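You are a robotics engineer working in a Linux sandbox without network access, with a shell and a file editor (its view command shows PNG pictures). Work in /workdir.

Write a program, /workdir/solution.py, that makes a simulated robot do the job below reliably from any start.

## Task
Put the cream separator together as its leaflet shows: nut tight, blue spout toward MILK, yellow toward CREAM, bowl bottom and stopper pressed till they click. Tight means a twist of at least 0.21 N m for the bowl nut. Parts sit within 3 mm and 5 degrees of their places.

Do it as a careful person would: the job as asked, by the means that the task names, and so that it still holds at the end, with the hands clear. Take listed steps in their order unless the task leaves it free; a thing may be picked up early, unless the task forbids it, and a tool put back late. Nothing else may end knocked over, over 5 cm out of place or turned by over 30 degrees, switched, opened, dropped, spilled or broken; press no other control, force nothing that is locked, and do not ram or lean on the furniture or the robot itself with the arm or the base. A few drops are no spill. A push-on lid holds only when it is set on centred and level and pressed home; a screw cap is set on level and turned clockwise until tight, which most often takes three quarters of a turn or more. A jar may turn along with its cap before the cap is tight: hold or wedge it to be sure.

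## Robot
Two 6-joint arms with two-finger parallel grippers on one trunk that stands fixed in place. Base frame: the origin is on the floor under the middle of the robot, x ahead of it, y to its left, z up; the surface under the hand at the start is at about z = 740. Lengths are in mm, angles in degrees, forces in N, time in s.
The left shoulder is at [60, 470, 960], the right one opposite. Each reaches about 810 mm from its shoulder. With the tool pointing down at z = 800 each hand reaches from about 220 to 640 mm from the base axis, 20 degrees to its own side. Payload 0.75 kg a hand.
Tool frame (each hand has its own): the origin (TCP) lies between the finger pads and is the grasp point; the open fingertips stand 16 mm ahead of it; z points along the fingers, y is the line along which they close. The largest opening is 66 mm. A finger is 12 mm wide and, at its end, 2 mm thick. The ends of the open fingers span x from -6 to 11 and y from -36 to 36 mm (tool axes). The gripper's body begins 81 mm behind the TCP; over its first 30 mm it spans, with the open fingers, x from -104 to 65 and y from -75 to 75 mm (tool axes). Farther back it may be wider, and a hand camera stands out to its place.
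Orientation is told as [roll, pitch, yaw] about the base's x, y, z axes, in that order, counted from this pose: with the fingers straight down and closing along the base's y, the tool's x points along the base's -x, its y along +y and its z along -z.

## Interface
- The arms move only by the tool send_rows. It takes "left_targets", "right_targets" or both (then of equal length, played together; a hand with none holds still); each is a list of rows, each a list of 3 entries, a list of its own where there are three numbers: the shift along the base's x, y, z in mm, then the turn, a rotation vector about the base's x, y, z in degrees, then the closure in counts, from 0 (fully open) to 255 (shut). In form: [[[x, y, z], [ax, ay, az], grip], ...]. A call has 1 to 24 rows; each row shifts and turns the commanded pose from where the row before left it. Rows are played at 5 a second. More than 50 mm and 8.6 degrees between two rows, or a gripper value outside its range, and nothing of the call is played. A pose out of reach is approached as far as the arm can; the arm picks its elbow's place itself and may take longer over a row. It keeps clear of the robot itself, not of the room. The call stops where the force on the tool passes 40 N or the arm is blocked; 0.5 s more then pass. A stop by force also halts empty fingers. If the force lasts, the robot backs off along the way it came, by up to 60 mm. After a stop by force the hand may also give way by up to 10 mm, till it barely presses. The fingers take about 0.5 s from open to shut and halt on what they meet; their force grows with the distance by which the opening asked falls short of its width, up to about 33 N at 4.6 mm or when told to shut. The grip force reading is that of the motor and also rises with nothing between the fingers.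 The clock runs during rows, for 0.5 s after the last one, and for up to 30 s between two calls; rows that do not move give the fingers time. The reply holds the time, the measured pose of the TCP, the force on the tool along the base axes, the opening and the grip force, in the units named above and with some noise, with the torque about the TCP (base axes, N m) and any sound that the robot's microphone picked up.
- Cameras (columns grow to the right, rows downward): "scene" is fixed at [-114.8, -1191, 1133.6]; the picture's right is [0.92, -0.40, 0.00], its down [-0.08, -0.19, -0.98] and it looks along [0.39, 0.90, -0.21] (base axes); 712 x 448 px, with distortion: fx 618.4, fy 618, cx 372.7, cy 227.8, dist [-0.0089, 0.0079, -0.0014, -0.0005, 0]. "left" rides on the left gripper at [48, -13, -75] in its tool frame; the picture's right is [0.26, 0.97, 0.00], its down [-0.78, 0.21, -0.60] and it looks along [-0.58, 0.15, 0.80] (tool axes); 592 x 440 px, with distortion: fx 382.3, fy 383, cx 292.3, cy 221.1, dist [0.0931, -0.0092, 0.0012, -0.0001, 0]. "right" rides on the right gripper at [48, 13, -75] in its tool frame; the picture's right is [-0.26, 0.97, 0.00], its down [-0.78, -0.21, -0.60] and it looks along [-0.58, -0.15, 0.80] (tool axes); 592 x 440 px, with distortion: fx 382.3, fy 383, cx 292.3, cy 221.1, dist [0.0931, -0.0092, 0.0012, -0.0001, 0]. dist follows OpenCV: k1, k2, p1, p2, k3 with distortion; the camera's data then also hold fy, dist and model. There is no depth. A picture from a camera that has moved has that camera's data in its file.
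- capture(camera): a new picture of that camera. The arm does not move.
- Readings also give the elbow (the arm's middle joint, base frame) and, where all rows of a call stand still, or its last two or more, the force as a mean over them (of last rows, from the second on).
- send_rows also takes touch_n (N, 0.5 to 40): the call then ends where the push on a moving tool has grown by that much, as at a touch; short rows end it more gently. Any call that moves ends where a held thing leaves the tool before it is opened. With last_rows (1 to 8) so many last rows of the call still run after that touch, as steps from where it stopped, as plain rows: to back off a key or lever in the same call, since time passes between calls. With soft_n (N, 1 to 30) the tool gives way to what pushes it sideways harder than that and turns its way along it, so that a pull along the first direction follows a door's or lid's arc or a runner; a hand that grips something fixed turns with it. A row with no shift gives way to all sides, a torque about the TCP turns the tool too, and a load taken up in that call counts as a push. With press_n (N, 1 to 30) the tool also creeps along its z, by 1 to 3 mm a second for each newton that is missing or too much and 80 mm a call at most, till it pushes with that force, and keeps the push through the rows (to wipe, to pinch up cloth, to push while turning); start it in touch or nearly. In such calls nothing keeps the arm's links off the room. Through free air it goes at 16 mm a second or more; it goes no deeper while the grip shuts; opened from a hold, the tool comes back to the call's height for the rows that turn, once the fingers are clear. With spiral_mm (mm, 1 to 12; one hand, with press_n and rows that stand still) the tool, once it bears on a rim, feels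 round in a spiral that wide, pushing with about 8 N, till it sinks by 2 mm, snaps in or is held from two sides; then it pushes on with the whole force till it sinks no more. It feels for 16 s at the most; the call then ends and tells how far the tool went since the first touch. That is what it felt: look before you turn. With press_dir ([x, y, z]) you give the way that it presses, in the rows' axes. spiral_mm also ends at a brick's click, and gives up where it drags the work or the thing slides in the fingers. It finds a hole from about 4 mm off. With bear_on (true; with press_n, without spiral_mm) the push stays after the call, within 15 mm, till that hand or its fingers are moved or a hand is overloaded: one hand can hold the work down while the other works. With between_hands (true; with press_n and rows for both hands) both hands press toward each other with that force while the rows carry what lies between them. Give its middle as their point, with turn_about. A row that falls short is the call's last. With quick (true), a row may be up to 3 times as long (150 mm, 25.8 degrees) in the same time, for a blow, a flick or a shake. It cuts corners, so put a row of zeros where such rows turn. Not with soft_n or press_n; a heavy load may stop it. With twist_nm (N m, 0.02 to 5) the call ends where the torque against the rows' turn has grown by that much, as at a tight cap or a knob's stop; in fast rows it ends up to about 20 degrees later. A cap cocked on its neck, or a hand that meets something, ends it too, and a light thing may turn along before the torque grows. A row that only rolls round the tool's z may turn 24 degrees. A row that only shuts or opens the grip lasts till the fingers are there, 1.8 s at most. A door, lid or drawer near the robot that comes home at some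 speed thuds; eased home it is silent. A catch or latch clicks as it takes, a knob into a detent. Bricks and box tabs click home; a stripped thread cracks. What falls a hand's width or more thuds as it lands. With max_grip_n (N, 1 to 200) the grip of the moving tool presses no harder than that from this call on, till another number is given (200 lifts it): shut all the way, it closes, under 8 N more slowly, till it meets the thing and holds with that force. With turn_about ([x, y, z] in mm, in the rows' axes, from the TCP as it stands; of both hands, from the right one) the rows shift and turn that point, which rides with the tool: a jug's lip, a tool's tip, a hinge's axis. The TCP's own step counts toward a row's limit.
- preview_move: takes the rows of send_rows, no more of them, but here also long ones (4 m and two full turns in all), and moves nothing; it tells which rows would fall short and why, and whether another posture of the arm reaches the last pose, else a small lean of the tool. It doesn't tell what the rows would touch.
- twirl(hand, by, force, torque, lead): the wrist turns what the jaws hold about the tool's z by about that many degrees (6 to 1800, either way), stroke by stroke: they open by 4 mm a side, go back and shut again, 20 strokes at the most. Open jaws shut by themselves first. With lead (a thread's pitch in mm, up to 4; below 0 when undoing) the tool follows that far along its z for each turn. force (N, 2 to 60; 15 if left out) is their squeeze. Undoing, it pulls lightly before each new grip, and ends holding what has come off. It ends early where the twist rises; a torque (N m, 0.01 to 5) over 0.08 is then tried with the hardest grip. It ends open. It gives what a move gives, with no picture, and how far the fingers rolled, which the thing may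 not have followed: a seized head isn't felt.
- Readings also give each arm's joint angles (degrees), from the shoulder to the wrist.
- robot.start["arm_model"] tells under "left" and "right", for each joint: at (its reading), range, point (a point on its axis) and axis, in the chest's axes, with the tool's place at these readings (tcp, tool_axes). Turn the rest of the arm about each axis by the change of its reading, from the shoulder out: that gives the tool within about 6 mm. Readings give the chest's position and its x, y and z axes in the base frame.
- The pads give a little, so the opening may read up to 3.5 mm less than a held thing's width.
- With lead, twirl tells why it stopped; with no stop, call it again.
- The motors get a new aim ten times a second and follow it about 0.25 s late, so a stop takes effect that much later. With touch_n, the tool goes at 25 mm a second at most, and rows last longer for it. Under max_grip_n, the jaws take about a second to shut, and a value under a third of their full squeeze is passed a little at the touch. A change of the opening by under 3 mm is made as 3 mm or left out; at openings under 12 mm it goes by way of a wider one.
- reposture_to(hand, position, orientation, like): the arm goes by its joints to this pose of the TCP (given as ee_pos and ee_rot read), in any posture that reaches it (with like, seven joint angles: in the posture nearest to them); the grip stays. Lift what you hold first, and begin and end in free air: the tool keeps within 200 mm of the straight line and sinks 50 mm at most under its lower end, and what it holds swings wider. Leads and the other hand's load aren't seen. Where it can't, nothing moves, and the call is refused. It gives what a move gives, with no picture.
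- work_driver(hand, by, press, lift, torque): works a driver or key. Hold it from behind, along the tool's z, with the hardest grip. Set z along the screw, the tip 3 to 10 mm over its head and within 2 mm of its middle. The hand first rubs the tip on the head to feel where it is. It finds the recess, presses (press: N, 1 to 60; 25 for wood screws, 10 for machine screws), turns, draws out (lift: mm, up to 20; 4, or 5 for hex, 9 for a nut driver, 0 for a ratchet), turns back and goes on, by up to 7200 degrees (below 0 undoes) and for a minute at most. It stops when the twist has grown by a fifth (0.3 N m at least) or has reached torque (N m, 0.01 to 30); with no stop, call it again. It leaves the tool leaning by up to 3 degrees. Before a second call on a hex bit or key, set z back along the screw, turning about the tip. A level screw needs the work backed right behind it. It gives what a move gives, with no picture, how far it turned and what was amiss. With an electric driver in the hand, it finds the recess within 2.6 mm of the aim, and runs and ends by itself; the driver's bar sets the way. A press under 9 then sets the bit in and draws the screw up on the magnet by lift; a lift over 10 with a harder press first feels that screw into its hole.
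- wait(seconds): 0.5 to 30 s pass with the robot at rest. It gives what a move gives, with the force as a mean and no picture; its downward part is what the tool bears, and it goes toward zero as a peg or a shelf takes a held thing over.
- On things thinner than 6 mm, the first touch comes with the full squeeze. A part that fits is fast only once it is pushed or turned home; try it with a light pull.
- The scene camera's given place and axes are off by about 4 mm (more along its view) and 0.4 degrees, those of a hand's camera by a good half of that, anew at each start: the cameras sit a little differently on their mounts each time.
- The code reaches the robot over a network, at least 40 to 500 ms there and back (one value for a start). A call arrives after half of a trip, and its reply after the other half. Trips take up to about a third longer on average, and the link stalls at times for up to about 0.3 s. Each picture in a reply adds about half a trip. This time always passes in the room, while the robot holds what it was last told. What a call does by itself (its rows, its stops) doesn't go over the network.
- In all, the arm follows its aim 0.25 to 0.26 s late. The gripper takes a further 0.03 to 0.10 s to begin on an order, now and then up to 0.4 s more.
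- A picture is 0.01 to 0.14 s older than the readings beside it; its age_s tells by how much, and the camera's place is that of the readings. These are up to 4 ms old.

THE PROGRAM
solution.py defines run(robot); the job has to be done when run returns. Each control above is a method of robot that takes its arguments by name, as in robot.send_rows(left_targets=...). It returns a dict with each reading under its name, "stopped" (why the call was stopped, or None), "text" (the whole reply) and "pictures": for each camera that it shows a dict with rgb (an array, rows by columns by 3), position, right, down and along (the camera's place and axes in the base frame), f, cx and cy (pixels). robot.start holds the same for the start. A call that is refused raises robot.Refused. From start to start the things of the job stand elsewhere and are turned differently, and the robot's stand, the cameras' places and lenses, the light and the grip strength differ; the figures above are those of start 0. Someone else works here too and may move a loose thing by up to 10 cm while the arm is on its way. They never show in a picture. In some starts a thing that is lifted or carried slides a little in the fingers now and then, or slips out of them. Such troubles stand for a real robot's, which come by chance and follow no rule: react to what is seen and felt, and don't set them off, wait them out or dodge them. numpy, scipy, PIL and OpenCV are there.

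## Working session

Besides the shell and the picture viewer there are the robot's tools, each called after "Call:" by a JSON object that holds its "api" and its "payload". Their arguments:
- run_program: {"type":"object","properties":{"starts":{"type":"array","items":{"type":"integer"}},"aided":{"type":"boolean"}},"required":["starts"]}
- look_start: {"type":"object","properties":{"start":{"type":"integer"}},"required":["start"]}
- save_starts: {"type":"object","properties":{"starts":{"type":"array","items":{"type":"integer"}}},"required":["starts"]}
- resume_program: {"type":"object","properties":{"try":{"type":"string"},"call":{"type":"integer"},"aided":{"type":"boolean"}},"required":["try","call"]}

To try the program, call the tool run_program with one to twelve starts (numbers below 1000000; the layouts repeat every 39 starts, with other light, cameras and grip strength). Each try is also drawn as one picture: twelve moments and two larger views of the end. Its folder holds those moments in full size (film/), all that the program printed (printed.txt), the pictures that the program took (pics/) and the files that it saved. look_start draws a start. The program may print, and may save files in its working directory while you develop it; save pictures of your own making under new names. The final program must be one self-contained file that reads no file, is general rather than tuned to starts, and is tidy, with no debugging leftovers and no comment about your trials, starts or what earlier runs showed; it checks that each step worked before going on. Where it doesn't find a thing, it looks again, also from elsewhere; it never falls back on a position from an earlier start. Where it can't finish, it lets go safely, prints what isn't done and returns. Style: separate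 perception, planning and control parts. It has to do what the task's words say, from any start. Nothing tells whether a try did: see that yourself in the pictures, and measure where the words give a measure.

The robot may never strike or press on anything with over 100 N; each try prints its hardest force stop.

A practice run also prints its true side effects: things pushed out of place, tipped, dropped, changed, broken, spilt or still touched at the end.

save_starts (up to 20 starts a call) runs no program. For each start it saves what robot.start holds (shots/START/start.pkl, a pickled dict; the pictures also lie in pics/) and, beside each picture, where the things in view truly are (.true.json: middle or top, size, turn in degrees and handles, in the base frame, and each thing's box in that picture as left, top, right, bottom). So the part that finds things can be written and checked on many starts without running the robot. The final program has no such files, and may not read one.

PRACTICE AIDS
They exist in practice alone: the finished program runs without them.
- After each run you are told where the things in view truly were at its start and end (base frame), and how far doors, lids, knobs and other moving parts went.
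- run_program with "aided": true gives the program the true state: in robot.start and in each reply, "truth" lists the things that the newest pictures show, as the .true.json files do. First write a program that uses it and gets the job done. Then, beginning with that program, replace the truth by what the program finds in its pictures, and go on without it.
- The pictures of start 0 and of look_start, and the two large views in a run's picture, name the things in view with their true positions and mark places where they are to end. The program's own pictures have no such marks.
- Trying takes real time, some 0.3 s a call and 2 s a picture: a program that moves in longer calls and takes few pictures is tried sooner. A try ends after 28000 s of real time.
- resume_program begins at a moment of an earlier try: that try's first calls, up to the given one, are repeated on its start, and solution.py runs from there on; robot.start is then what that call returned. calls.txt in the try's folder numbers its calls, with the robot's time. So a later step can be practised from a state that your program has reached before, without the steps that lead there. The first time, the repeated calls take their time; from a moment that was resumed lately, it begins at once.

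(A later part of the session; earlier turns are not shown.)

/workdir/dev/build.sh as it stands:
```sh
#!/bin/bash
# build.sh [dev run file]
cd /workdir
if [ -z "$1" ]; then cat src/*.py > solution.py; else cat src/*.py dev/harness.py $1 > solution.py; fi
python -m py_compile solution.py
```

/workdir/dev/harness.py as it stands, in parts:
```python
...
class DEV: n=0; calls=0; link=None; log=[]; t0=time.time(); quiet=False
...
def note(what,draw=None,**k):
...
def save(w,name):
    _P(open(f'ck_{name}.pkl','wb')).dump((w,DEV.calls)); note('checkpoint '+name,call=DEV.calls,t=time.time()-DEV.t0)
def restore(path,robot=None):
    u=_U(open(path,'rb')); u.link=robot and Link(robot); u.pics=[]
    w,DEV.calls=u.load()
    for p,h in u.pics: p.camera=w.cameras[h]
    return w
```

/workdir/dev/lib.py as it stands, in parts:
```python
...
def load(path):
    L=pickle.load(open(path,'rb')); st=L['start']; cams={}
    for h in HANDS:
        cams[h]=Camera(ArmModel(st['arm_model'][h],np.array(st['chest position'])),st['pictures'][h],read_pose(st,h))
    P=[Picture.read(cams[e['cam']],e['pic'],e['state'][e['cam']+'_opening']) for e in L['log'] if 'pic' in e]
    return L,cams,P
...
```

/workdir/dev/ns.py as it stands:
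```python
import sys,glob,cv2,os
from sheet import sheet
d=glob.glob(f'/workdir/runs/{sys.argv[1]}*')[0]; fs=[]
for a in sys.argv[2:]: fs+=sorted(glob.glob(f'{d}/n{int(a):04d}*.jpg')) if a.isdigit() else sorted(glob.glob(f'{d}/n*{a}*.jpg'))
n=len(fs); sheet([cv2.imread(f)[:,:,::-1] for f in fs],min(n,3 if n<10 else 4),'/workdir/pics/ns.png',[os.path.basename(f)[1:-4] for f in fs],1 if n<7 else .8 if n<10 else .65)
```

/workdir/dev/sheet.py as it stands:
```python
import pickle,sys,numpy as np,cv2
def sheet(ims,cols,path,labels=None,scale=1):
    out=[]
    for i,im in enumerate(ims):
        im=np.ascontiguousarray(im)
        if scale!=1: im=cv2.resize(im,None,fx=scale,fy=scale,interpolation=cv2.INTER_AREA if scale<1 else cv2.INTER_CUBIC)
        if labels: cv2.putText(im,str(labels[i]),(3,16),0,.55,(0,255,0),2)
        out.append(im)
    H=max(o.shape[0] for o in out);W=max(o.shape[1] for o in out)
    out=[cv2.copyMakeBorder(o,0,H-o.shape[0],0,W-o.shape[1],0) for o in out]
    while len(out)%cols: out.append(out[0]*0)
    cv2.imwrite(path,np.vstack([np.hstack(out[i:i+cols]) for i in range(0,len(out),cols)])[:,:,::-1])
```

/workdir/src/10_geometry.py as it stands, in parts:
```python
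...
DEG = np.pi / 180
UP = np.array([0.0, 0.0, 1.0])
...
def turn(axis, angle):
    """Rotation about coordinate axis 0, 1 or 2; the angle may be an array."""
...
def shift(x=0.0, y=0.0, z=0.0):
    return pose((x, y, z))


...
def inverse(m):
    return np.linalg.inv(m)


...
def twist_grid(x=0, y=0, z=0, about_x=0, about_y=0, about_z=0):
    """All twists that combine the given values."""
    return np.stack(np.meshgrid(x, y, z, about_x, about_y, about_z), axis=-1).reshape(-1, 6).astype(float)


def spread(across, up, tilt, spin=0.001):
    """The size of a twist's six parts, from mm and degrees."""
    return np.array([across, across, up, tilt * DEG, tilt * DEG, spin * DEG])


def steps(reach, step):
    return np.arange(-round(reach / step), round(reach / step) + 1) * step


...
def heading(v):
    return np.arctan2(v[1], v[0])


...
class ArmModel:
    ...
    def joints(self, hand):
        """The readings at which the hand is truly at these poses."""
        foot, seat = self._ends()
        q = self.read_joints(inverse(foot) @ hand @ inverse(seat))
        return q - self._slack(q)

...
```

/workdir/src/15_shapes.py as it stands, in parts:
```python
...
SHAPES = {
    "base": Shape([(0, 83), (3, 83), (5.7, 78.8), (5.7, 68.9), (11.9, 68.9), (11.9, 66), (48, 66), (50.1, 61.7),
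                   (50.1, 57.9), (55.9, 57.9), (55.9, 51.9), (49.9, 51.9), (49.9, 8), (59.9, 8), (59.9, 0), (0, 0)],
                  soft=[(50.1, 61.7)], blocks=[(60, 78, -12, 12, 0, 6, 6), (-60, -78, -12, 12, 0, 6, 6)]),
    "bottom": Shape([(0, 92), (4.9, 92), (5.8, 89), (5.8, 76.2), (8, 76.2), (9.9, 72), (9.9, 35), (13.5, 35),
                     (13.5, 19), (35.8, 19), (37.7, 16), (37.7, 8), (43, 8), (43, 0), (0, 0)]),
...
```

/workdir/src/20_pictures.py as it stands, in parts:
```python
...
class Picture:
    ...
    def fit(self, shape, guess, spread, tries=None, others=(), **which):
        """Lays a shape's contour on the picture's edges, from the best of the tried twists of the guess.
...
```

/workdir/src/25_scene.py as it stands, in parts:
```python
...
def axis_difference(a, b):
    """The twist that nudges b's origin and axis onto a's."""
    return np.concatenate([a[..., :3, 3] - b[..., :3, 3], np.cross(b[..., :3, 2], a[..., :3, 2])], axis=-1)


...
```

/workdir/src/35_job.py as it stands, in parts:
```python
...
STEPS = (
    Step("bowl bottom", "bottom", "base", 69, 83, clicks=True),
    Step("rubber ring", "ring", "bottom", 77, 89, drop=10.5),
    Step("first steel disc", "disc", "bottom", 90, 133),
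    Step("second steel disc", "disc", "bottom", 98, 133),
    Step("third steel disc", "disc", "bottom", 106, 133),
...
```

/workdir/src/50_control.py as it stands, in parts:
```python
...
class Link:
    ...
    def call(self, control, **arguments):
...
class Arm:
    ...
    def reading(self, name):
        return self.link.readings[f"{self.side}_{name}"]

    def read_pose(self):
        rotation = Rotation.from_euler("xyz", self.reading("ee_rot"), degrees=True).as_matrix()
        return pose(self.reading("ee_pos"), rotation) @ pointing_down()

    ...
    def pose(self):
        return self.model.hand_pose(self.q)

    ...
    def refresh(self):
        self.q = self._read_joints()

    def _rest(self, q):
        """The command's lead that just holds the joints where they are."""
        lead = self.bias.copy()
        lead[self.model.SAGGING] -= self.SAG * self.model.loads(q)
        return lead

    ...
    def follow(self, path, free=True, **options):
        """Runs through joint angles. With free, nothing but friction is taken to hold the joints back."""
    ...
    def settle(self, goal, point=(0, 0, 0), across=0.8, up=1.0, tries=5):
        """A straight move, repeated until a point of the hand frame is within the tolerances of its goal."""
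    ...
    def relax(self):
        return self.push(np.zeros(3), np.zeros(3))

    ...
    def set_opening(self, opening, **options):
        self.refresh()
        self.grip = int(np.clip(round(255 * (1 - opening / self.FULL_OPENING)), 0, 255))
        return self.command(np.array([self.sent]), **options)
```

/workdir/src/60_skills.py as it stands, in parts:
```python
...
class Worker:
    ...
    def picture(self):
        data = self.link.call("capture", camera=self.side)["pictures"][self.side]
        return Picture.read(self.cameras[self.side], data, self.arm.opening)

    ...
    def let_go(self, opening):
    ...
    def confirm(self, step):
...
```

```bash
cd /workdir; cat runs/014_start2/notes.txt | cut -c1-190; python dev/ns.py 014 _a _b _c _d placed
```

```text
[229] start at=[ -0.39  -0.41 162.65  -0.1    0.15 130.11] f=[1.4 0.6 0.5] tq=[-0.08, 0.08, 0.02] qslack=[-0.08  0.74  0.37  0.08 -0.27 -0.1 ] op=31.00
[230] a 
[231] in at=[  0.24  -0.25 160.26   0.04   0.01 130.13] f=[0.4 0.2 0.7] tq=[-0.04, 0.11, 0.02] qslack=[ 0.16  0.69  0.31  0.05 -0.15  0.33] op=31.00 z=161
[232] in at=[  0.26   0.08 159.67   0.11  -0.07 130.14] f=[1.6 0.1 1. ] tq=[-0.04, 0.04, -0.01] qslack=[ 0.2   0.76  0.36 -0.23 -0.15  0.47] op=31.00 z=159
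[233] in at=[ -0.32   0.43 157.38  -0.1   -0.13 130.31] f=[1.3 0.6 3.3] tq=[-0.12, 0.03, 0.0] qslack=[ 0.08  0.79  0.39 -0.08 -0.22  0.4 ] op=31.10 z=157
[234] in at=[ -0.2    0.56 157.39  -0.03  -0.2  130.31] f=[-1.8 -0.7  5.9] tq=[-0.2, 0.02, 0.04] qslack=[-0.21  0.99  0.54  0.28 -0.45  0.41] op=31.00 z=155
[235] push at=[ -0.2    0.46 157.39  -0.03  -0.2  130.31] f=[2.1 2.5 6.7] tq=[-0.28, -0.11, -0.02] qslack=[ 0.01  0.65  0.54 -0.05  0.21  0.01] op=31.00 F=4
[236] push at=[ -0.25   0.33 157.4   -0.17  -0.33 130.38] f=[3.2 2.8 8.3] tq=[0.14, 0.0, 0.0] qslack=[-0.08  1.3   0.97  0.12  0.44 -0.09] op=31.00 F=8
[238] b 
[238] room q=[-6.59 10.38 24.16 36.96 38.5  40.21 41.97 43.66 45.19 46.44 47.35 47.85 47.9  47.5  46.68 45.5  44.02 42.36 40.61 38.88 37.29 34.78 21.    7.21 -6.59]
[239] turn at=[ -0.31   0.26 157.37  -0.24  -0.29 118.98] f=[-2.6 -2.9 -1.3] tq=[-0.13, -0.09, 0.01] qslack=[-0.06  0.74 -0.4   0.09  0.2   0.86] op=31.00 stop=None
[240] turn at=[ -0.34   0.14 157.21  -0.19  -0.33 106.88] f=[-3.6 -1.8  0. ] tq=[-0.22, -0.05, 0.05] qslack=[-0.06  0.9  -0.58  0.11  0.37  0.75] op=31.00 stop=None
[241] turn at=[ -0.46  -0.03 157.06  -0.08  -0.1   94.67] f=[-3.8 -2.9  0.6] tq=[-0.2, -0.04, 0.06] qslack=[ 0.04  1.05 -0.67 -0.13  0.38  0.73] op=31.00 stop=None
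[242] turn at=[ -0.56  -0.19 156.97  -0.16   0.18  82.61] f=[-5.3 -3.8  1. ] tq=[0.02, -0.04, 0.07] qslack=[ 0.1   0.93 -0.41 -0.27  0.    0.81] op=31.00 stop=None
[243] turn at=[ -0.66  -0.33 157.16  -0.14   0.14  70.56] f=[-4.5 -4.2  0.1] tq=[0.0, -0.05, 0.02] qslack=[ 0.09  1.01 -0.39 -0.33 -0.01  0.75] op=31.00 stop=None
[244] c 
[249] back at=[  0.33  -0.27 156.72  -0.03   0.08 178.04] f=[ 0.2 -0.8  1.5] tq=[-0.07, 0.07, 0.0] qslack=[-0.14  0.85  0.43  0.28 -0.25 -0.1 ] op=42.00
[250] d 
[251] closed at=[ -0.65   0.05 156.28   0.06   0.28 178.38] f=[-0.5 -1.3  7.7] tq=[0.07, -0.04, 0.02] qslack=[-0.14  0.82  0.38  0.05 -0.33  0.3 ] op=31.10
[252] turn at=[ -0.77  -0.1  156.05  -0.11   0.04 166.58] f=[1.3 1.9 0.6] tq=[-0.1, 0.14, 0.03] qslack=[ 0.05 -0.65  0.45 -0.15 -0.49  0.63] op=31.00 stop=None
[253] turn at=[ -1.05  -0.09 155.91   0.19  -0.12 154.62] f=[ 3.9  4.  -0.7] tq=[-0.1, 0.12, 0.01] qslack=[ 0.09 -0.38  0.05 -0.36 -0.03  0.83] op=31.00 stop=None
[254] turn at=[ -1.13  -0.19 155.84  -0.26   0.07 142.4 ] f=[ 1.4  1.1 -0.9] tq=[0.04, 0.06, 0.09] qslack=[-0.03 -0.59  0.43 -0.08 -0.56  0.35] op=31.00 stop=None
[255] turn at=[ -1.27  -0.04 155.65   0.03   0.01 130.74] f=[0.2 1.6 1.2] tq=[-0.16, 0.11, 0.08] qslack=[ 0.06 -0.44  0.19 -0.34 -0.32  0.91] op=31.00 stop=None
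[256] turn at=[ -1.32  -0.01 155.73  -0.09   0.04 118.72] f=[-4.8 -4.1 -1.1] tq=[-0.01, -0.14, 0.09] qslack=[ 0.02  0.83 -0.49 -0.28  0.06  0.81] op=31.00 stop=None
[257] turn at=[ -1.48   0.11 155.67  -0.2    0.08 106.08] f=[-4.5 -5.6  0.2] tq=[0.2, 0.07, 0.0] qslack=[-0.08  0.93 -0.5  -0.09 -0.09  0.01] op=31.00 stop=None
[258] turn at=[ -1.55   0.12 155.53  -0.21   0.19  94.65] f=[-5.4 -4.7  0.6] tq=[-0.04, -0.09, 0.05] qslack=[-0.02  0.99 -0.49 -0.25 -0.11  0.73] op=31.00 stop=None
[259] turn at=[ -1.7    0.18 155.86  -0.25   0.29  82.69] f=[-6.9 -5.6  1.9] tq=[0.02, -0.12, 0.03] qslack=[-0.03  0.97 -0.35 -0.36 -0.28  0.81] op=31.00 stop=None
[260] turn at=[ -1.84   0.19 155.86  -0.17   0.05  70.87] f=[-4.4 -3.3  2. ] tq=[-0.2, 0.06, 0.0] qslack=[-0.09  1.14 -0.65 -0.24  0.18  0.82] op=31.00 stop=None
[261] c 
[266] back at=[ -0.2   -0.64 156.71  -0.23   0.17 178.25] f=[-2.9 -1.3  0.3] tq=[0.1, -0.06, 0.0] qslack=[ 0.16  0.73 -0.21 -0.05 -0.14  0.03] op=42.00
[267] d 
[268] closed at=[ -0.9    0.14 156.71  -0.33   0.17 178.35] f=[-2.9 -3.2  0.6] tq=[0.05, -0.01, -0.02] qslack=[-0.    0.69 -0.14  0.04 -0.22 -0.08] op=30.60
[269] turn at=[ -1.06   0.07 156.6    0.05  -0.29 166.14] f=[2.4 2.6 1.1] tq=[0.04, 0.3, 0.05] qslack=[-0.06 -0.35 -0.04 -0.03  0.14  0.12] op=30.50 stop=None
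[270] turn at=[ -0.85  -0.32 156.51  -0.22  -0.06 154.78] f=[ 0.9 -0.5  0.7] tq=[-0.02, 0.04, 0.03] qslack=[ 0.01 -0.57  0.38 -0.03 -0.46  0.76] op=30.50 stop=None
[271] turn at=[ -1.03  -0.3  156.44  -0.28   0.07 142.8 ] f=[-0.2 -0.2  1.5] tq=[-0.13, 0.04, 0.04] qslack=[ 0.02 -0.61  0.47 -0.1  -0.71  0.81] op=30.50 stop=None
[272] turn at=[ -1.3   -0.35 156.38  -0.05  -0.19 130.82] f=[1.5 1.3 2.1] tq=[-0.22, 0.13, 0.01] qslack=[ 0.   -0.32  0.07 -0.13 -0.15  0.85] op=30.50 stop=None
[273] turn at=[ -1.5   -0.23 156.34  -0.17  -0.01 118.71] f=[-3.7 -4.6  0.7] tq=[0.01, -0.15, 0.02] qslack=[-0.02  0.86 -0.57 -0.13  0.08  0.71] op=30.50 stop=None
[274] turn at=[ -1.64  -0.13 156.24  -0.21   0.3  106.88] f=[-6.  -4.8  1.3] tq=[-0.01, -0.09, 0.04] qslack=[ 0.05  0.93 -0.5  -0.4  -0.24  1.08] op=30.50 stop=None
[275] turn at=[ -1.74  -0.09 156.23  -0.22   0.19  94.75] f=[-4.6 -4.7  0.8] tq=[0.0, -0.08, 0.08] qslack=[-0.01  1.06 -0.56 -0.3  -0.1   0.83] op=30.50 stop=None
[276] turn at=[ -1.93   0.08 156.15  -0.24   0.38  82.59] f=[-6.8 -5.4  1.9] tq=[0.09, -0.1, 0.05] qslack=[-0.01  0.94 -0.41 -0.44 -0.3   0.75] op=30.50 stop=None
[277] turn at=[ -2.07   0.09 156.05  -0.14   0.15  70.97] f=[-4.2 -2.9  3.7] tq=[-0.19, 0.13, 0.04] qslack=[-0.06  1.16 -0.69 -0.34  0.17  0.99] op=30.50 stop=None
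[278] c 
[283] back at=[  0.86  -0.13 156.82   0.07  -0.02 178.13] f=[-2.5 -2.9  0.5] tq=[0.06, -0.07, -0.02] qslack=[ 0.19  0.81 -0.27 -0.21  0.13  0.4 ] op=41.50
[284] d 
[285] closed at=[ -0.91   0.61 157.    -0.13   0.17 178.35] f=[-3.2 -1.6 -0.8] tq=[0.13, -0.04, 0.0] qslack=[-0.02  0.79 -0.17 -0.14 -0.22  0.34] op=31.20
[286] turn at=[ -0.97   0.38 156.86  -0.19   0.06 166.37] f=[ 2.9  3.3 -0.4] tq=[0.0, 0.28, 0.05] qslack=[-0.06 -0.7   0.56 -0.04 -0.56  0.27] op=31.20 stop=None
[287] turn at=[ -0.75   0.09 156.92  -0.21  -0.06 154.48] f=[ 0.7  2.3 -0.1] tq=[0.06, 0.1, 0.03] qslack=[-0.04 -0.64  0.59  0.02 -0.52  0.39] op=31.20 stop=None
[288] turn at=[ -0.75  -0.01 156.87  -0.07  -0.19 142.3 ] f=[2.3 2.1 0.4] tq=[-0.1, 0.13, 0.04] qslack=[-0.03 -0.46  0.34 -0.01 -0.22  0.26] op=31.20 stop=None
[289] turn at=[ -0.74  -0.16 156.76  -0.05  -0.05 130.82] f=[1.9 1.  2.2] tq=[-0.21, 0.1, 0.03] qslack=[ 0.08 -0.49  0.24 -0.25 -0.25  0.96] op=31.20 stop=None
[290] turn at=[ -0.84  -0.14 156.72  -0.15   0.12 118.71] f=[-3.6 -2.   0. ] tq=[-0.04, -0.13, 0.01] qslack=[ 0.08  0.7  -0.3  -0.31 -0.1   0.87] op=31.20 stop=None
[291] turn at=[ -0.88  -0.19 156.66  -0.13   0.11 106.59] f=[-4.9 -4.2 -0.3] tq=[0.02, -0.14, 0.04] qslack=[ 0.07  0.79 -0.37 -0.29 -0.03  0.74] op=31.20 stop=None
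[292] turn at=[ -1.01  -0.18 156.65  -0.2    0.09  94.75] f=[-6.  -4.5  1.7] tq=[0.04, -0.11, 0.03] qslack=[ 0.03  0.9  -0.41 -0.24 -0.02  0.85] op=31.20 stop=None
[293] turn at=[ -1.43  -0.14 156.48  -0.07   0.07  82.73] f=[-6.  -4.4  4. ] tq=[-0.06, 0.01, 0.05] qslack=[ 0.02  1.13 -0.67 -0.33  0.23  0.82] op=31.20 stop=None
[294] turn at=[ -1.54  -0.14 156.46  -0.25   0.08  70.35] f=[-4.9 -4.2  2.3] tq=[0.13, 0.05, 0.02] qslack=[-0.07  1.03 -0.59 -0.16 -0.02  0.32] op=31.20 stop=None
[295] c 
[301] back at=[ -0.77  -0.51 155.98  -0.13   0.37 178.09] f=[ 3.1  2.4 -0.9] tq=[0.0, -0.03, 0.01] qslack=[ 0.14 -0.79  0.47  0.02 -0.04  0.  ] op=42.20
[302] d 
[303] closed at=[ -0.83  -0.48 156.73  -0.12  -0.02 177.93] f=[3.2 2.6 0.1] tq=[0.06, 0.04, 0.0] qslack=[ 0.02 -0.49  0.15  0.27  0.36 -0.3 ] op=30.70
[304] turn at=[ -0.76  -0.36 156.5   -0.05  -0.27 166.24] f=[ 1.1  0.1 -0.1] tq=[0.0, 0.16, 0.04] qslack=[-0.02 -0.4   0.03  0.03  0.03  0.22] op=30.70 stop=None
[305] turn at=[ -1.16  -0.24 156.61  -0.3   -0.02 154.58] f=[1.1 0.1 0.6] tq=[-0.04, -0.03, 0.05] qslack=[-0.06 -0.56  0.42  0.06 -0.56  0.45] op=30.60 stop=None
[306] turn at=[ -1.16   0.02 156.63  -0.21   0.15 142.61] f=[0.7 0.4 0.7] tq=[-0.07, 0.01, 0.05] qslack=[ 0.01 -0.64  0.56 -0.17 -0.75  0.64] op=30.50 stop=None
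[307] turn at=[ -1.21  -0.03 156.55  -0.24   0.16 130.41] f=[0.  0.1 1.7] tq=[-0.13, 0.09, 0.0] qslack=[-0.01 -0.62  0.67 -0.14 -0.76  0.42] op=30.50 stop=None
[308] turn at=[ -1.2   -0.09 156.41  -0.25   0.29 118.6 ] f=[-5.8 -4.5  0.4] tq=[0.03, -0.16, 0.03] qslack=[ 0.05  0.6  -0.15 -0.3  -0.36  0.75] op=30.50 stop=None
[309] turn at=[ -1.12   0.03 156.25  -0.38   0.24 106.55] f=[-6.5 -5.6  1. ] tq=[0.02, -0.1, 0.08] qslack=[-0.02  0.57 -0.09 -0.17 -0.41  0.59] op=30.50 stop=None
[310] turn at=[ -1.27  -0.   156.22  -0.23   0.29  94.64] f=[-6.6 -5.9  0.8] tq=[0.07, -0.06, 0.05] qslack=[ 0.04  0.67 -0.22 -0.32 -0.27  0.82] op=30.50 stop=None
[311] turn at=[ -1.37   0.02 156.17  -0.16   0.18  82.51] f=[-6.1 -4.7  0.8] tq=[0.03, 0.11, 0.01] qslack=[ 0.01  0.79 -0.41 -0.32 -0.05  0.62] op=30.40 stop=None
[312] turn at=[ -1.59  -0.01 156.04  -0.4    0.23  70.12] f=[-6.9 -5.8  0.3] tq=[0.28, -0.05, 0.01] qslack=[-0.1   0.74 -0.2  -0.16 -0.39  0.11] op=30.40 stop=None
[313] c 
[317] back at=[  0.08   0.12 155.59   0.27   0.18 178.18] f=[3.8 2.  0.1] tq=[-0.07, 0.03, 0.05] qslack=[-0.07 -0.72  0.38 -0.02 -0.14  0.1 ] op=41.40
[318] d 
[319] closed at=[ -0.92   0.43 155.49   0.27   0.18 178.18] f=[3.2 2.6 0.1] tq=[-0.07, 0.15, 0.04] qslack=[-0.18 -0.61  0.18 -0.02 -0.04  0.01] op=31.10
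[320] turn at=[ -0.86   0.26 155.45   0.09   0.   166.59] f=[1.8 1.8 1.8] tq=[-0.09, 0.15, 0.03] qslack=[ 0.07 -0.56  0.32 -0.32 -0.29  0.73] op=31.00 stop=None
[321] turn at=[ -0.75  -0.08 155.72  -0.12  -0.1  154.59] f=[1.2 2.3 0.9] tq=[-0.14, 0.09, 0.05] qslack=[ 0.01 -0.53  0.36 -0.13 -0.45  0.58] op=31.00 stop=None
[322] turn at=[ -0.72  -0.07 155.64  -0.19   0.01 142.81] f=[-1.2  0.8  1.6] tq=[-0.09, 0.03, 0.04] qslack=[ 0.03 -0.62  0.47 -0.13 -0.61  0.85] op=31.00 stop=None
[323] turn at=[ -0.89  -0.15 155.65  -0.31   0.1  130.5 ] f=[-1.1  0.   2.3] tq=[-0.11, 0.04, 0.04] qslack=[-0.01 -0.64  0.65 -0.05 -0.8   0.48] op=31.00 stop=None
[324] turn at=[ -1.4   -0.34 155.34  -0.18  -0.01 118.91] f=[-0.7 -0.4 -7.5] tq=[-0.19, -0.11, 0.05] qslack=[ 0.01 -0.46 -0.58 -0.17  0.13  0.96] op=31.00 stop=None
[325] turn at=[ -1.38  -0.2  155.27  -0.22   0.08 106.38] f=[-6.7 -5.3  0.2] tq=[0.02, 0.11, 0.01] qslack=[-0.03  0.79 -0.61 -0.12 -0.06  0.39] op=31.00 stop=None
[326] turn at=[ -1.48  -0.28 155.16  -0.27  -0.02  94.35] f=[-6.3 -5.7  0.6] tq=[0.0, 0.07, 0.01] qslack=[-0.09  0.96 -0.7   0.03  0.03  0.24] op=31.00 stop=None
[327] turn at=[ -1.54  -0.2  155.18  -0.26   0.09  82.61] f=[-6.1 -5.5  1.5] tq=[0.04, 0.04, 0.04] qslack=[-0.05  1.06 -0.61 -0.1  -0.03  0.6 ] op=31.00 stop=None
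[328] turn at=[ -1.68  -0.27 155.05  -0.32   0.2   70.54] f=[-6.4 -5.6  0.8] tq=[0.16, -0.14, 0.04] qslack=[-0.05  0.99 -0.52 -0.13 -0.15  0.58] op=31.00 stop=None
[329] c 
[333] back at=[  0.69   0.3  154.41  -0.12   0.17 177.96] f=[-2.9 -1.5 -0.5] tq=[0.02, -0.1, 0.0] qslack=[-0.18  0.69 -0.05  0.33  0.15 -0.24] op=42.00
[334] d 
[335] closed at=[ -0.68   0.8  154.48  -0.13   0.37 178.09] f=[-4.2 -3.1  0.2] tq=[0.09, -0.12, -0.03] qslack=[-0.27  0.71 -0.08  0.21 -0.02 -0.19] op=31.20
[336] relaxed at=[ -0.68   0.77 154.39  -0.22   0.37 178.09] f=[-1.7  0.1  0.5] tq=[0.04, 0.06, 0.0] qslack=[-0.03 -0.04  0.06  0.09 -0.07 -0.08] op=31.20
[336] checkpoint nut call=336 t=791.22
[341] placed support=0.67 share=0.95 off=[ 0.18  0.8   6.51  0.72 -0.23  0.  ]
[341] checkpoint done7 call=341 t=797.17
```

View /workdir/pics/ns.png

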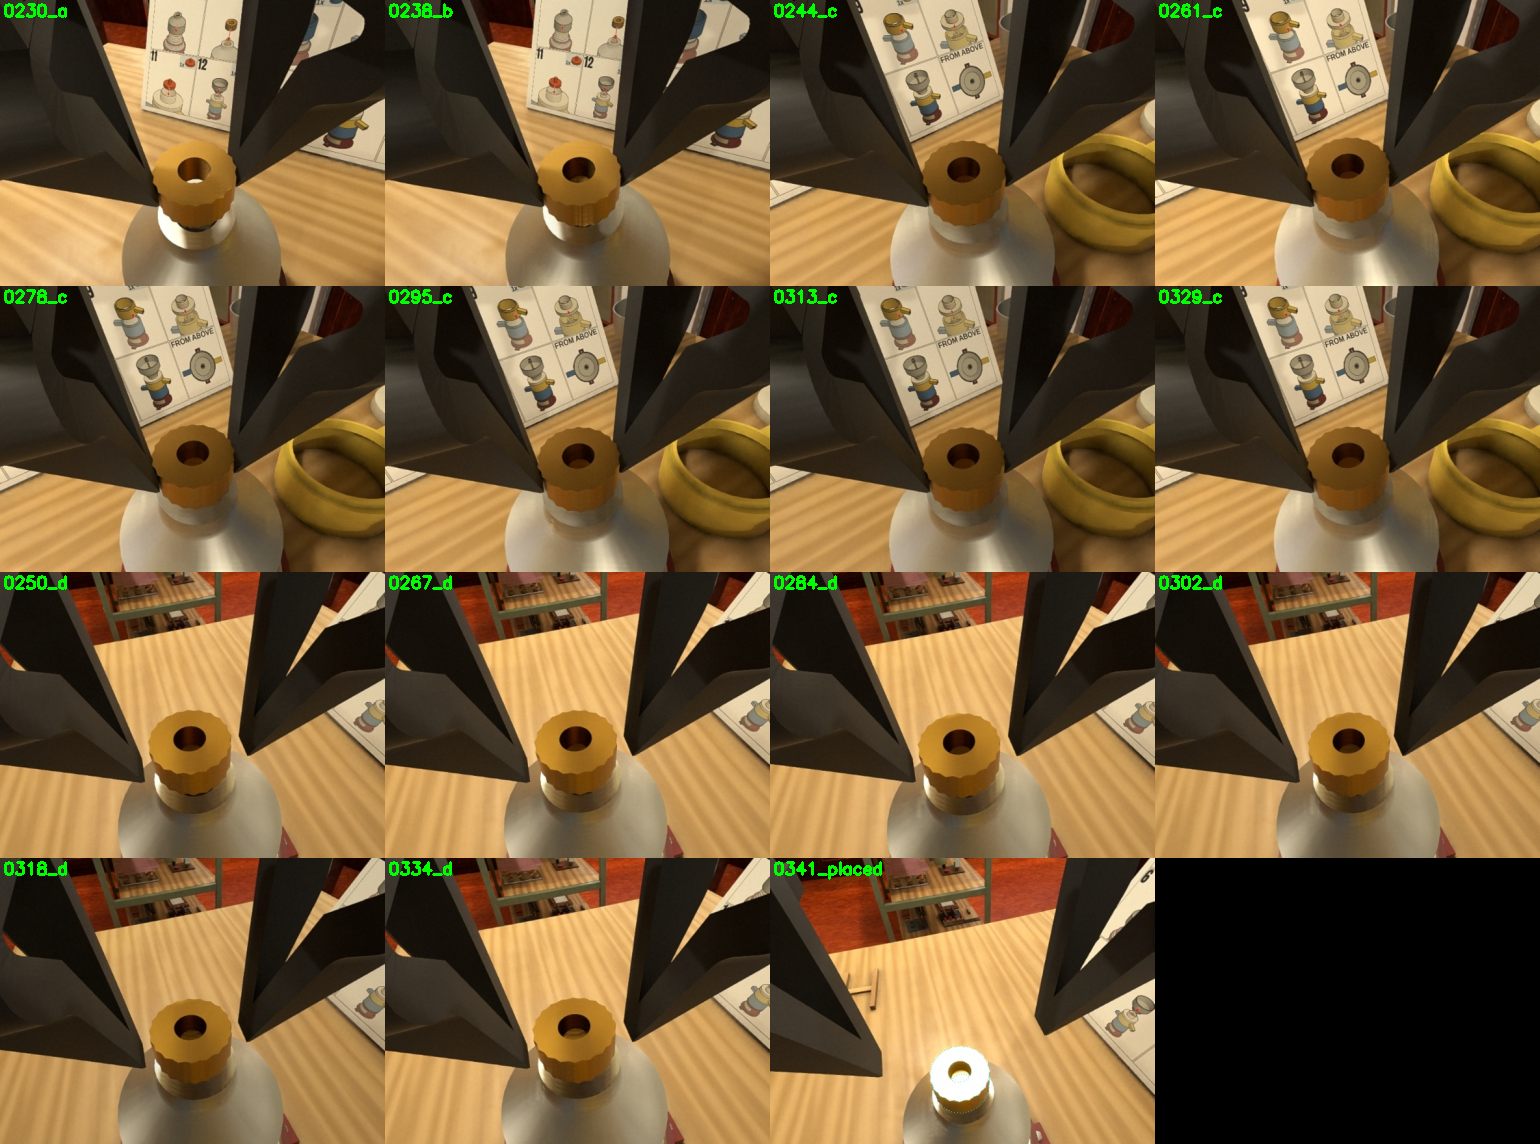

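```bash
cd /workdir; cat > dev/e9b.py <<'E'

def state(w,what,**k):
    arm=w.arm; at=arm.pose@w.load[1]
    note(what,at=np.r_[at[:3,3]-w.at[:3,3],np.cross(UP,at[:3,2])[:2],heading(arm.pose[:3,1])],f=arm.force,tq=arm.reading('wrist_torque'),qslack=arm.slack,op=arm.opening,**k)
def shot(w,what):
    p=w.picture(); at=w.at@shift(z=151)
    seen=p.fit(SHAPES['nut'],at,spread(.5,3,.3),twist_grid(*[steps(1,1)]*2,steps(7,.5)),edges=False)
    note(what,s=seen.support,off=axis_difference(seen.pose,w.at),draw=(p,[(SHAPES['nut'],seen.pose)])); return p
def run(robot):
    w=restore('/workdir/runs/014_start2/ck_nut.pkl',robot); arm=w.arm
    at=w.at; cur=48; stop=None
    for stroke in range(10):
        while cur>-110:
            z=w.height-.7
            path=arm.model.joints(at@shift(z=z)@turn(2,(cur-np.array([5,10,15,20,25,30]))*DEG)@inverse(w.load[1])); cur-=30
            stop=arm.follow(path,free=False,twist_nm=.3); state(w,'turn',stop=stop)
            if stop: break
        if stop: break
        arm.relax(); arm.set_opening(42); z=w.height
        arm.follow(arm.model.joints(at@shift(z=z)@turn(2,np.linspace(cur,120,32)*DEG)@inverse(w.load[1]))); cur=120
        arm.settle(at@shift(z=z)@turn(2,cur*DEG)@inverse(w.load[1]),w.load[1][:3,3]); state(w,'back')
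        shot(w,'d')
        arm.set_opening(0); state(w,'closed')
    shot(w,'e')
    arm.relax(); state(w,'relaxed')
    save(w,'nut')
    w.let_go(44); w.confirm(STEPS[7]); save(w,'done7')
E
dev/build.sh dev/e9b.py; sed -n '1,3p;104,112p' runs/014_start2/calls.txt
```

```text
1 4.1 s send_rows
2 7.4 s send_rows
3 7.6 s capture
104 165.3 s send_rows
105 165.5 s capture
106 169.7 s send_rows
107 173.7 s send_rows
108 173.9 s capture
109 175.2 s send_rows
110 176.5 s send_rows
111 177.4 s send_rows
112 178.3 s send_rows
```

```bash
cd /workdir; wc -l runs/014_start2/calls.txt; tail -8 runs/014_start2/calls.txt
```

```text
341 runs/014_start2/calls.txt
334 457.5 s capture
335 459.2 s send_rows
336 460.1 s send_rows
337 461.2 s send_rows
338 462.1 s send_rows
339 463.5 s send_rows
340 464.6 s send_rows
341 464.8 s capture
```

Call:
{"api": "resume_program", "payload": {"try": "014_start2", "call": 336}}

```text
start 2: the program ran to its end; ended at 671 s after 121 calls; force stops 0; side effects: none; picture: runs/015_start2/film.png
truly, at the start (base frame, mm): rubber ring middle [309.0, 154.0, 751.0], turned -93.0 degrees; steel disc middle [401.0, 23.0, 751.0], turned -96.0 degrees; steel disc middle [561.0, 125.0, 751.0], turned 25.0 degrees; steel disc middle [671.0, 224.0, 751.0], turned -92.0 degrees; brass top disc middle [452.0, 188.0, 751.0], turned -173.0 degrees; bowl hood middle [519.0, -19.0, 772.0], turned -90.0 degrees; blue milk spout middle [280.0, -347.0, 772.0], turned 97.0 degrees; yellow cream spout middle [421.0, -337.0, 766.0], turned -92.0 degrees; float chamber middle [425.0, -499.0, 759.0], turned -94.0 degrees; orange float middle [543.0, -414.0, 752.0], turned -50.0 degrees; milk can middle [693.0, -481.0, 779.0], turned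 -77.0 degrees; bowl bottom middle [302.0, -56.0, 786.0], turned -95.0 degrees; bowl nut middle [559.0, -161.0, 747.0], turned -56.0 degrees; can stopper middle [280.0, -215.0, 750.0], turned -123.0 degrees; ring rest middle [309.0, 154.0, 744.0], turned -93.0 degrees; stopper holder middle [260.0, -150.0, 751.0], turned -90.0 degrees
truly, at the end (base frame, mm): rubber ring middle [420.0, -150.0, 820.0], turned -162.0 degrees; bowl hood middle [420.0, -151.0, 854.0], turned -91.0 degrees; blue milk spout middle [280.0, -347.0, 772.0], turned 97.0 degrees; yellow cream spout middle [421.0, -337.0, 766.0], turned -92.0 degrees; float chamber middle [425.0, -499.0, 759.0], turned -94.0 degrees; orange float middle [543.0, -414.0, 752.0], turned -50.0 degrees; milk can middle [693.0, -481.0, 779.0], turned -77.0 degrees; bowl bottom middle [420.0, -150.0, 855.0], turned -114.0 degrees; bowl nut middle [420.0, -150.0, 894.0], turned -40.0 degrees; can stopper middle [280.0, -215.0, 750.0], turned -123.0 degrees; stopper holder middle [260.0, -150.0, 751.0], turned -90.0 degrees; separator leaflet middle [724.0, -150.0, 873.0], turned -90.0 degrees; ring rest middle [309.0, 151.0, 744.0], turned -95.0 degrees
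```

```bash
cd /workdir; grep -E " (d|e) s=" runs/015_start2/notes.txt; tail -32 runs/015_start2/notes.txt | cut -c1-250
```

```text
[351] d s=0.51 off=[ -0.38   0.71 153.04   0.05   0.03   0.  ]
[367] d s=0.52 off=[ -0.32   0.67 151.85   0.03   0.02   0.  ]
[382] d s=0.51 off=[  0.07   0.75 151.18  -0.12  -0.02  -0.  ]
[397] d s=0.51 off=[ -0.01   0.88 150.28  -0.07  -0.23   0.  ]
[412] d s=0.55 off=[ -0.45   0.79 148.5    0.07  -0.11   0.  ]
[429] d s=0.52 off=[ -0.65   0.7  147.28  -0.13  -0.06  -0.  ]
[448] d s=0.50 off=[ -0.11   0.63 146.73  -0.03  -0.01  -0.  ]
[451] e s=0.51 off=[ -0.65   0.96 146.28   0.02   0.06  -0.  ]
[411] back at=[   0.1    -0.41  146.15   -0.18   -0.01 -109.81] f=[ 3.5  3.7 -0.4] tq=[0.02, -0.07, -0.01] qslack=[ 0.14 -0.78  0.42  0.32  0.27 -0.02] op=41.90
[412] d s=0.55 off=[ -0.45   0.79 148.5    0.07  -0.11   0.  ]
[413] closed at=[  -0.03    0.57  146.34    0.03    0.03 -109.74] f=[ 4.6  3.7 -2.4] tq=[0.09, -0.08, 0.02] qslack=[ 0.12 -0.8   0.48  0.13  0.31  0.08] op=31.00
[414] turn at=[  -0.13   -0.08  145.92   -0.01   -0.24 -139.68] f=[5.  4.1 0.7] tq=[-0.16, 0.2, 0.07] qslack=[-0.17 -0.68  0.26  0.33 -0.06  0.36] op=31.00 stop=None
[415] turn at=[  -0.58   -0.72  145.7    -0.03    0.03 -169.57] f=[1.6 3.3 1.1] tq=[-0.08, 0.18, 0.05] qslack=[ 0.12 -0.69  0.34 -0.16 -0.37  0.57] op=31.00 stop=None
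[416] turn at=[ -1.24  -0.76 145.46  -0.14   0.18 160.65] f=[1.2 0.3 1.9] tq=[-0.09, 0.11, 0.03] qslack=[ 0.14 -0.67  0.4  -0.26 -0.6   0.78] op=31.00 stop=None
[417] turn at=[ -1.71  -0.63 145.25  -0.02   0.09 130.58] f=[0.3 0.4 2.1] tq=[-0.2, 0.13, 0.02] qslack=[ 0.12 -0.42  0.08 -0.34 -0.28  0.75] op=31.00 stop=None
[418] turn at=[ -2.21  -0.17 145.17  -0.07   0.37 100.73] f=[-6.2 -4.7  3. ] tq=[-0.15, 0.06, 0.01] qslack=[ 0.1   0.87 -0.53 -0.55 -0.1   1.  ] op=30.90 stop=None
[419] turn at=[ -2.34   0.51 144.92   0.13   0.29  70.63] f=[-6.9 -5.4  3.9] tq=[0.01, 0.01, 0.03] qslack=[ 0.02  1.1  -0.75 -0.56  0.26  0.82] op=30.90 stop=None
[420] turn at=[ -2.35   1.07 144.39   0.11   0.36  40.84] f=[-5.7 -4.5  1.6] tq=[-0.01, -0.09, 0.09] qslack=[-0.04  0.99 -0.65 -0.61  0.24  0.95] op=30.90 stop=None
[421] turn at=[ -2.11   1.49 144.48   0.11   0.27  11.15] f=[-5.3 -5.1  2.9] tq=[0.04, 0.14, 0.08] qslack=[-0.3   1.03 -0.59 -0.04  0.24  1.14] op=30.90 stop=None
[428] back at=[  -0.29    0.26  145.35    0.01   -0.07 -109.94] f=[-1.   0.3  1.1] tq=[0.03, -0.04, 0.03] qslack=[-0.15  0.8   0.35  0.19  0.27  0.11] op=41.80
[429] d s=0.52 off=[ -0.65   0.7  147.28  -0.13  -0.06  -0.  ]
[430] closed at=[  -0.42    0.36  144.54    0.04    0.02 -109.94] f=[1.6 2.1 2.7] tq=[-0.09, 0.0, 0.02] qslack=[-0.13  0.72  0.33  0.1   0.32  0.15] op=30.90
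[431] turn at=[  -0.39   -0.19  144.4    -0.02   -0.09 -139.26] f=[2.7 1.7 0.8] tq=[-0.13, 0.19, 0.07] qslack=[-0.18 -0.75  0.43  0.27 -0.35  0.78] op=30.90 stop=None
[432] turn at=[  -0.63   -0.36  144.32   -0.2    -0.11 -169.49] f=[3.3 2.5 0.4] tq=[-0.1, 0.2, 0.06] qslack=[-0.01 -0.71  0.43  0.08 -0.41  0.43] op=30.90 stop=None
[433] turn at=[ -1.04  -0.63 144.5   -0.13  -0.13 160.81] f=[1.2 0.7 1.4] tq=[-0.13, 0.1, 0.05] qslack=[ 0.04 -0.53  0.25 -0.07 -0.34  0.84] op=30.90 stop=None
[434] turn at=[ -1.51  -0.59 144.24  -0.19   0.1  131.46] f=[0.1 0.2 2.9] tq=[-0.48, -0.1, 0.09] qslack=[ 0.1  -0.53  0.27 -0.37 -0.49  1.67] op=30.80 stop=None
[435] turn at=[ -1.76  -0.22 144.29  -0.26   0.23 101.4 ] f=[-6.1 -4.5  2.3] tq=[-0.28, -0.11, 0.07] qslack=[ 0.05  0.83 -0.45 -0.4  -0.12  1.61] op=30.80 stop=None
[436] turn at=[ -1.81   0.02 144.14  -0.48   0.23  72.76] f=[-5.7 -6.2  3.5] tq=[0.05, -0.02, 0.33] qslack=[-0.03  1.   -0.62 -0.27  0.11  2.84] op=30.80 stop=None
[437] turn at=[  2.66  -4.54 144.26  -0.76   0.15  42.88] f=[-4.3 -7.4  3.1] tq=[-0.01, 0.06, 0.41] qslack=[ 0.52  0.98 -0.59  0.15  0.14  3.36] op=30.40 stop=None
[438] turn at=[  0.8  -12.76 144.26  -1.66   1.36  11.47] f=[-13.6 -16.1   7.5] tq=[0.03, -0.16, 0.42] qslack=[ 0.87  1.04 -0.83  0.59 -1.34  2.71] op=28.80 stop=None
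[447] back at=[   0.16   -0.68  144.84    0.25    0.07 -109.87] f=[-3.  -2.3  0.5] tq=[0.01, -0.03, -0.04] qslack=[-0.04  0.84 -0.57 -0.35  0.49  0.14] op=41.60
[448] d s=0.50 off=[ -0.11   0.63 146.73  -0.03  -0.01  -0.  ]
[449] closed at=[   1.77   -0.25  145.25    0.03    0.03 -109.74] f=[0.5 1.  3.7] tq=[-0.14, 0.14, 0.02] qslack=[-0.05  0.45  0.21 -0.13  0.    0.13] op=30.30
[450] reply stopped=stopped in row 3 (right hand): the torque grew by the amount asked; the commanded pose is now the measured one
[450] turn at=[   1.77   -0.58  145.21    0.35   -0.42 -118.57] f=[-2.2 -1.1 -3.6] tq=[0.15, -0.16, -0.18] qslack=[0. 0. 0. 0. 0. 0.] op=30.40 stop=stopped in row 3 (right hand): the torque grew by the amount asked; the commanded pose is now the meas
[451] e s=0.51 off=[ -0.65   0.96 146.28   0.02   0.06  -0.  ]
[452] relaxed at=[   1.76   -0.58  145.2     0.34   -0.42 -118.37] f=[-2.2 -1.4 -3.2] tq=[0.26, -0.23, -0.18] qslack=[-0.01 -0.02  0.04  0.02 -0.05  0.18] op=30.40
[452] checkpoint nut call=452 t=896.82
[457] placed support=0.65 share=0.90 off=[-0.28  0.82 -0.66 -0.25 -0.14  0.  ]
[457] checkpoint done7 call=457 t=903.91
```

```bash
cd /workdir
cat > dev/e9c.py <<'E'

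def state(w,what,**k):
    arm=w.arm; at=arm.pose@w.load[1]
    note(what,at=np.r_[at[:3,3]-w.at[:3,3],np.cross(UP,at[:3,2])[:2],heading(arm.pose[:3,1])],f=arm.force,tq=arm.reading('wrist_torque'),roll=-np.array(arm.reading('wrist_torque'))@arm.read_pose()[:3,2],qslack=arm.slack,op=arm.opening,**k)
def run(robot):
    w=restore('/workdir/runs/014_start2/ck_nut.pkl',robot); arm=w.arm; DEV.calls=435
    arm.refresh(); arm.sent=arm.q+arm._rest(arm.q)+np.array([ 0.05,0.83,-0.45,-0.4,-0.12,1.61])*DEG
    at=w.at; cur=-30; state(w,'start')
    for k in range(16):
        z=144.5; cur-=3
        q=arm.model.joints(at@shift(z=z)@turn(2,cur*DEG)@inverse(w.load[1]))
        arm.follow([q],free=False); state(w,'turn')
        w.link.call('wait',seconds=1); arm.refresh(); state(w,'wait')
    arm.relax(); state(w,'relaxed')
    w.let_go(44); w.confirm(STEPS[7])
E
dev/build.sh dev/e9c.py
```

```text
(no output)
```

Call:
{"api": "resume_program", "payload": {"try": "015_start2", "call": 435}}

```text
start 2: the program ran to its end; ended at 689 s after 38 calls; force stops 0; side effects: none; picture: runs/016_start2/film.png
truly, at the start (base frame, mm): rubber ring middle [309.0, 154.0, 751.0], turned -93.0 degrees; steel disc middle [401.0, 23.0, 751.0], turned -96.0 degrees; steel disc middle [561.0, 125.0, 751.0], turned 25.0 degrees; steel disc middle [671.0, 224.0, 751.0], turned -92.0 degrees; brass top disc middle [452.0, 188.0, 751.0], turned -173.0 degrees; bowl hood middle [519.0, -19.0, 772.0], turned -90.0 degrees; blue milk spout middle [280.0, -347.0, 772.0], turned 97.0 degrees; yellow cream spout middle [421.0, -337.0, 766.0], turned -92.0 degrees; float chamber middle [425.0, -499.0, 759.0], turned -94.0 degrees; orange float middle [543.0, -414.0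, 752.0], turned -50.0 degrees; milk can middle [693.0, -481.0, 779.0], turned -77.0 degrees; bowl bottom middle [302.0, -56.0, 786.0], turned -95.0 degrees; bowl nut middle [559.0, -161.0, 747.0], turned -56.0 degrees; can stopper middle [280.0, -215.0, 750.0], turned -123.0 degrees; ring rest middle [309.0, 154.0, 744.0], turned -93.0 degrees; stopper holder middle [260.0, -150.0, 751.0], turned -90.0 degrees
truly, at the end (base frame, mm): rubber ring middle [420.0, -150.0, 820.0], turned -163.0 degrees; bowl hood middle [420.0, -151.0, 854.0], turned -93.0 degrees; blue milk spout middle [280.0, -347.0, 772.0], turned 97.0 degrees; yellow cream spout middle [421.0, -337.0, 766.0], turned -92.0 degrees; float chamber middle [425.0, -499.0, 759.0], turned -94.0 degrees; orange float middle [543.0, -414.0, 752.0], turned -50.0 degrees; milk can middle [693.0, -481.0, 779.0], turned -77.0 degrees; bowl bottom middle [420.0, -150.0, 855.0], turned -114.0 degrees; bowl nut middle [420.0, -150.0, 894.0], turned -38.0 degrees; can stopper middle [280.0, -215.0, 750.0], turned -123.0 degrees; stopper holder middle [260.0, -150.0, 751.0], turned -90.0 degrees; separator leaflet middle [724.0, -150.0, 873.0], turned -90.0 degrees; ring rest middle [309.0, 151.0, 744.0], turned -95.0 degrees
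```

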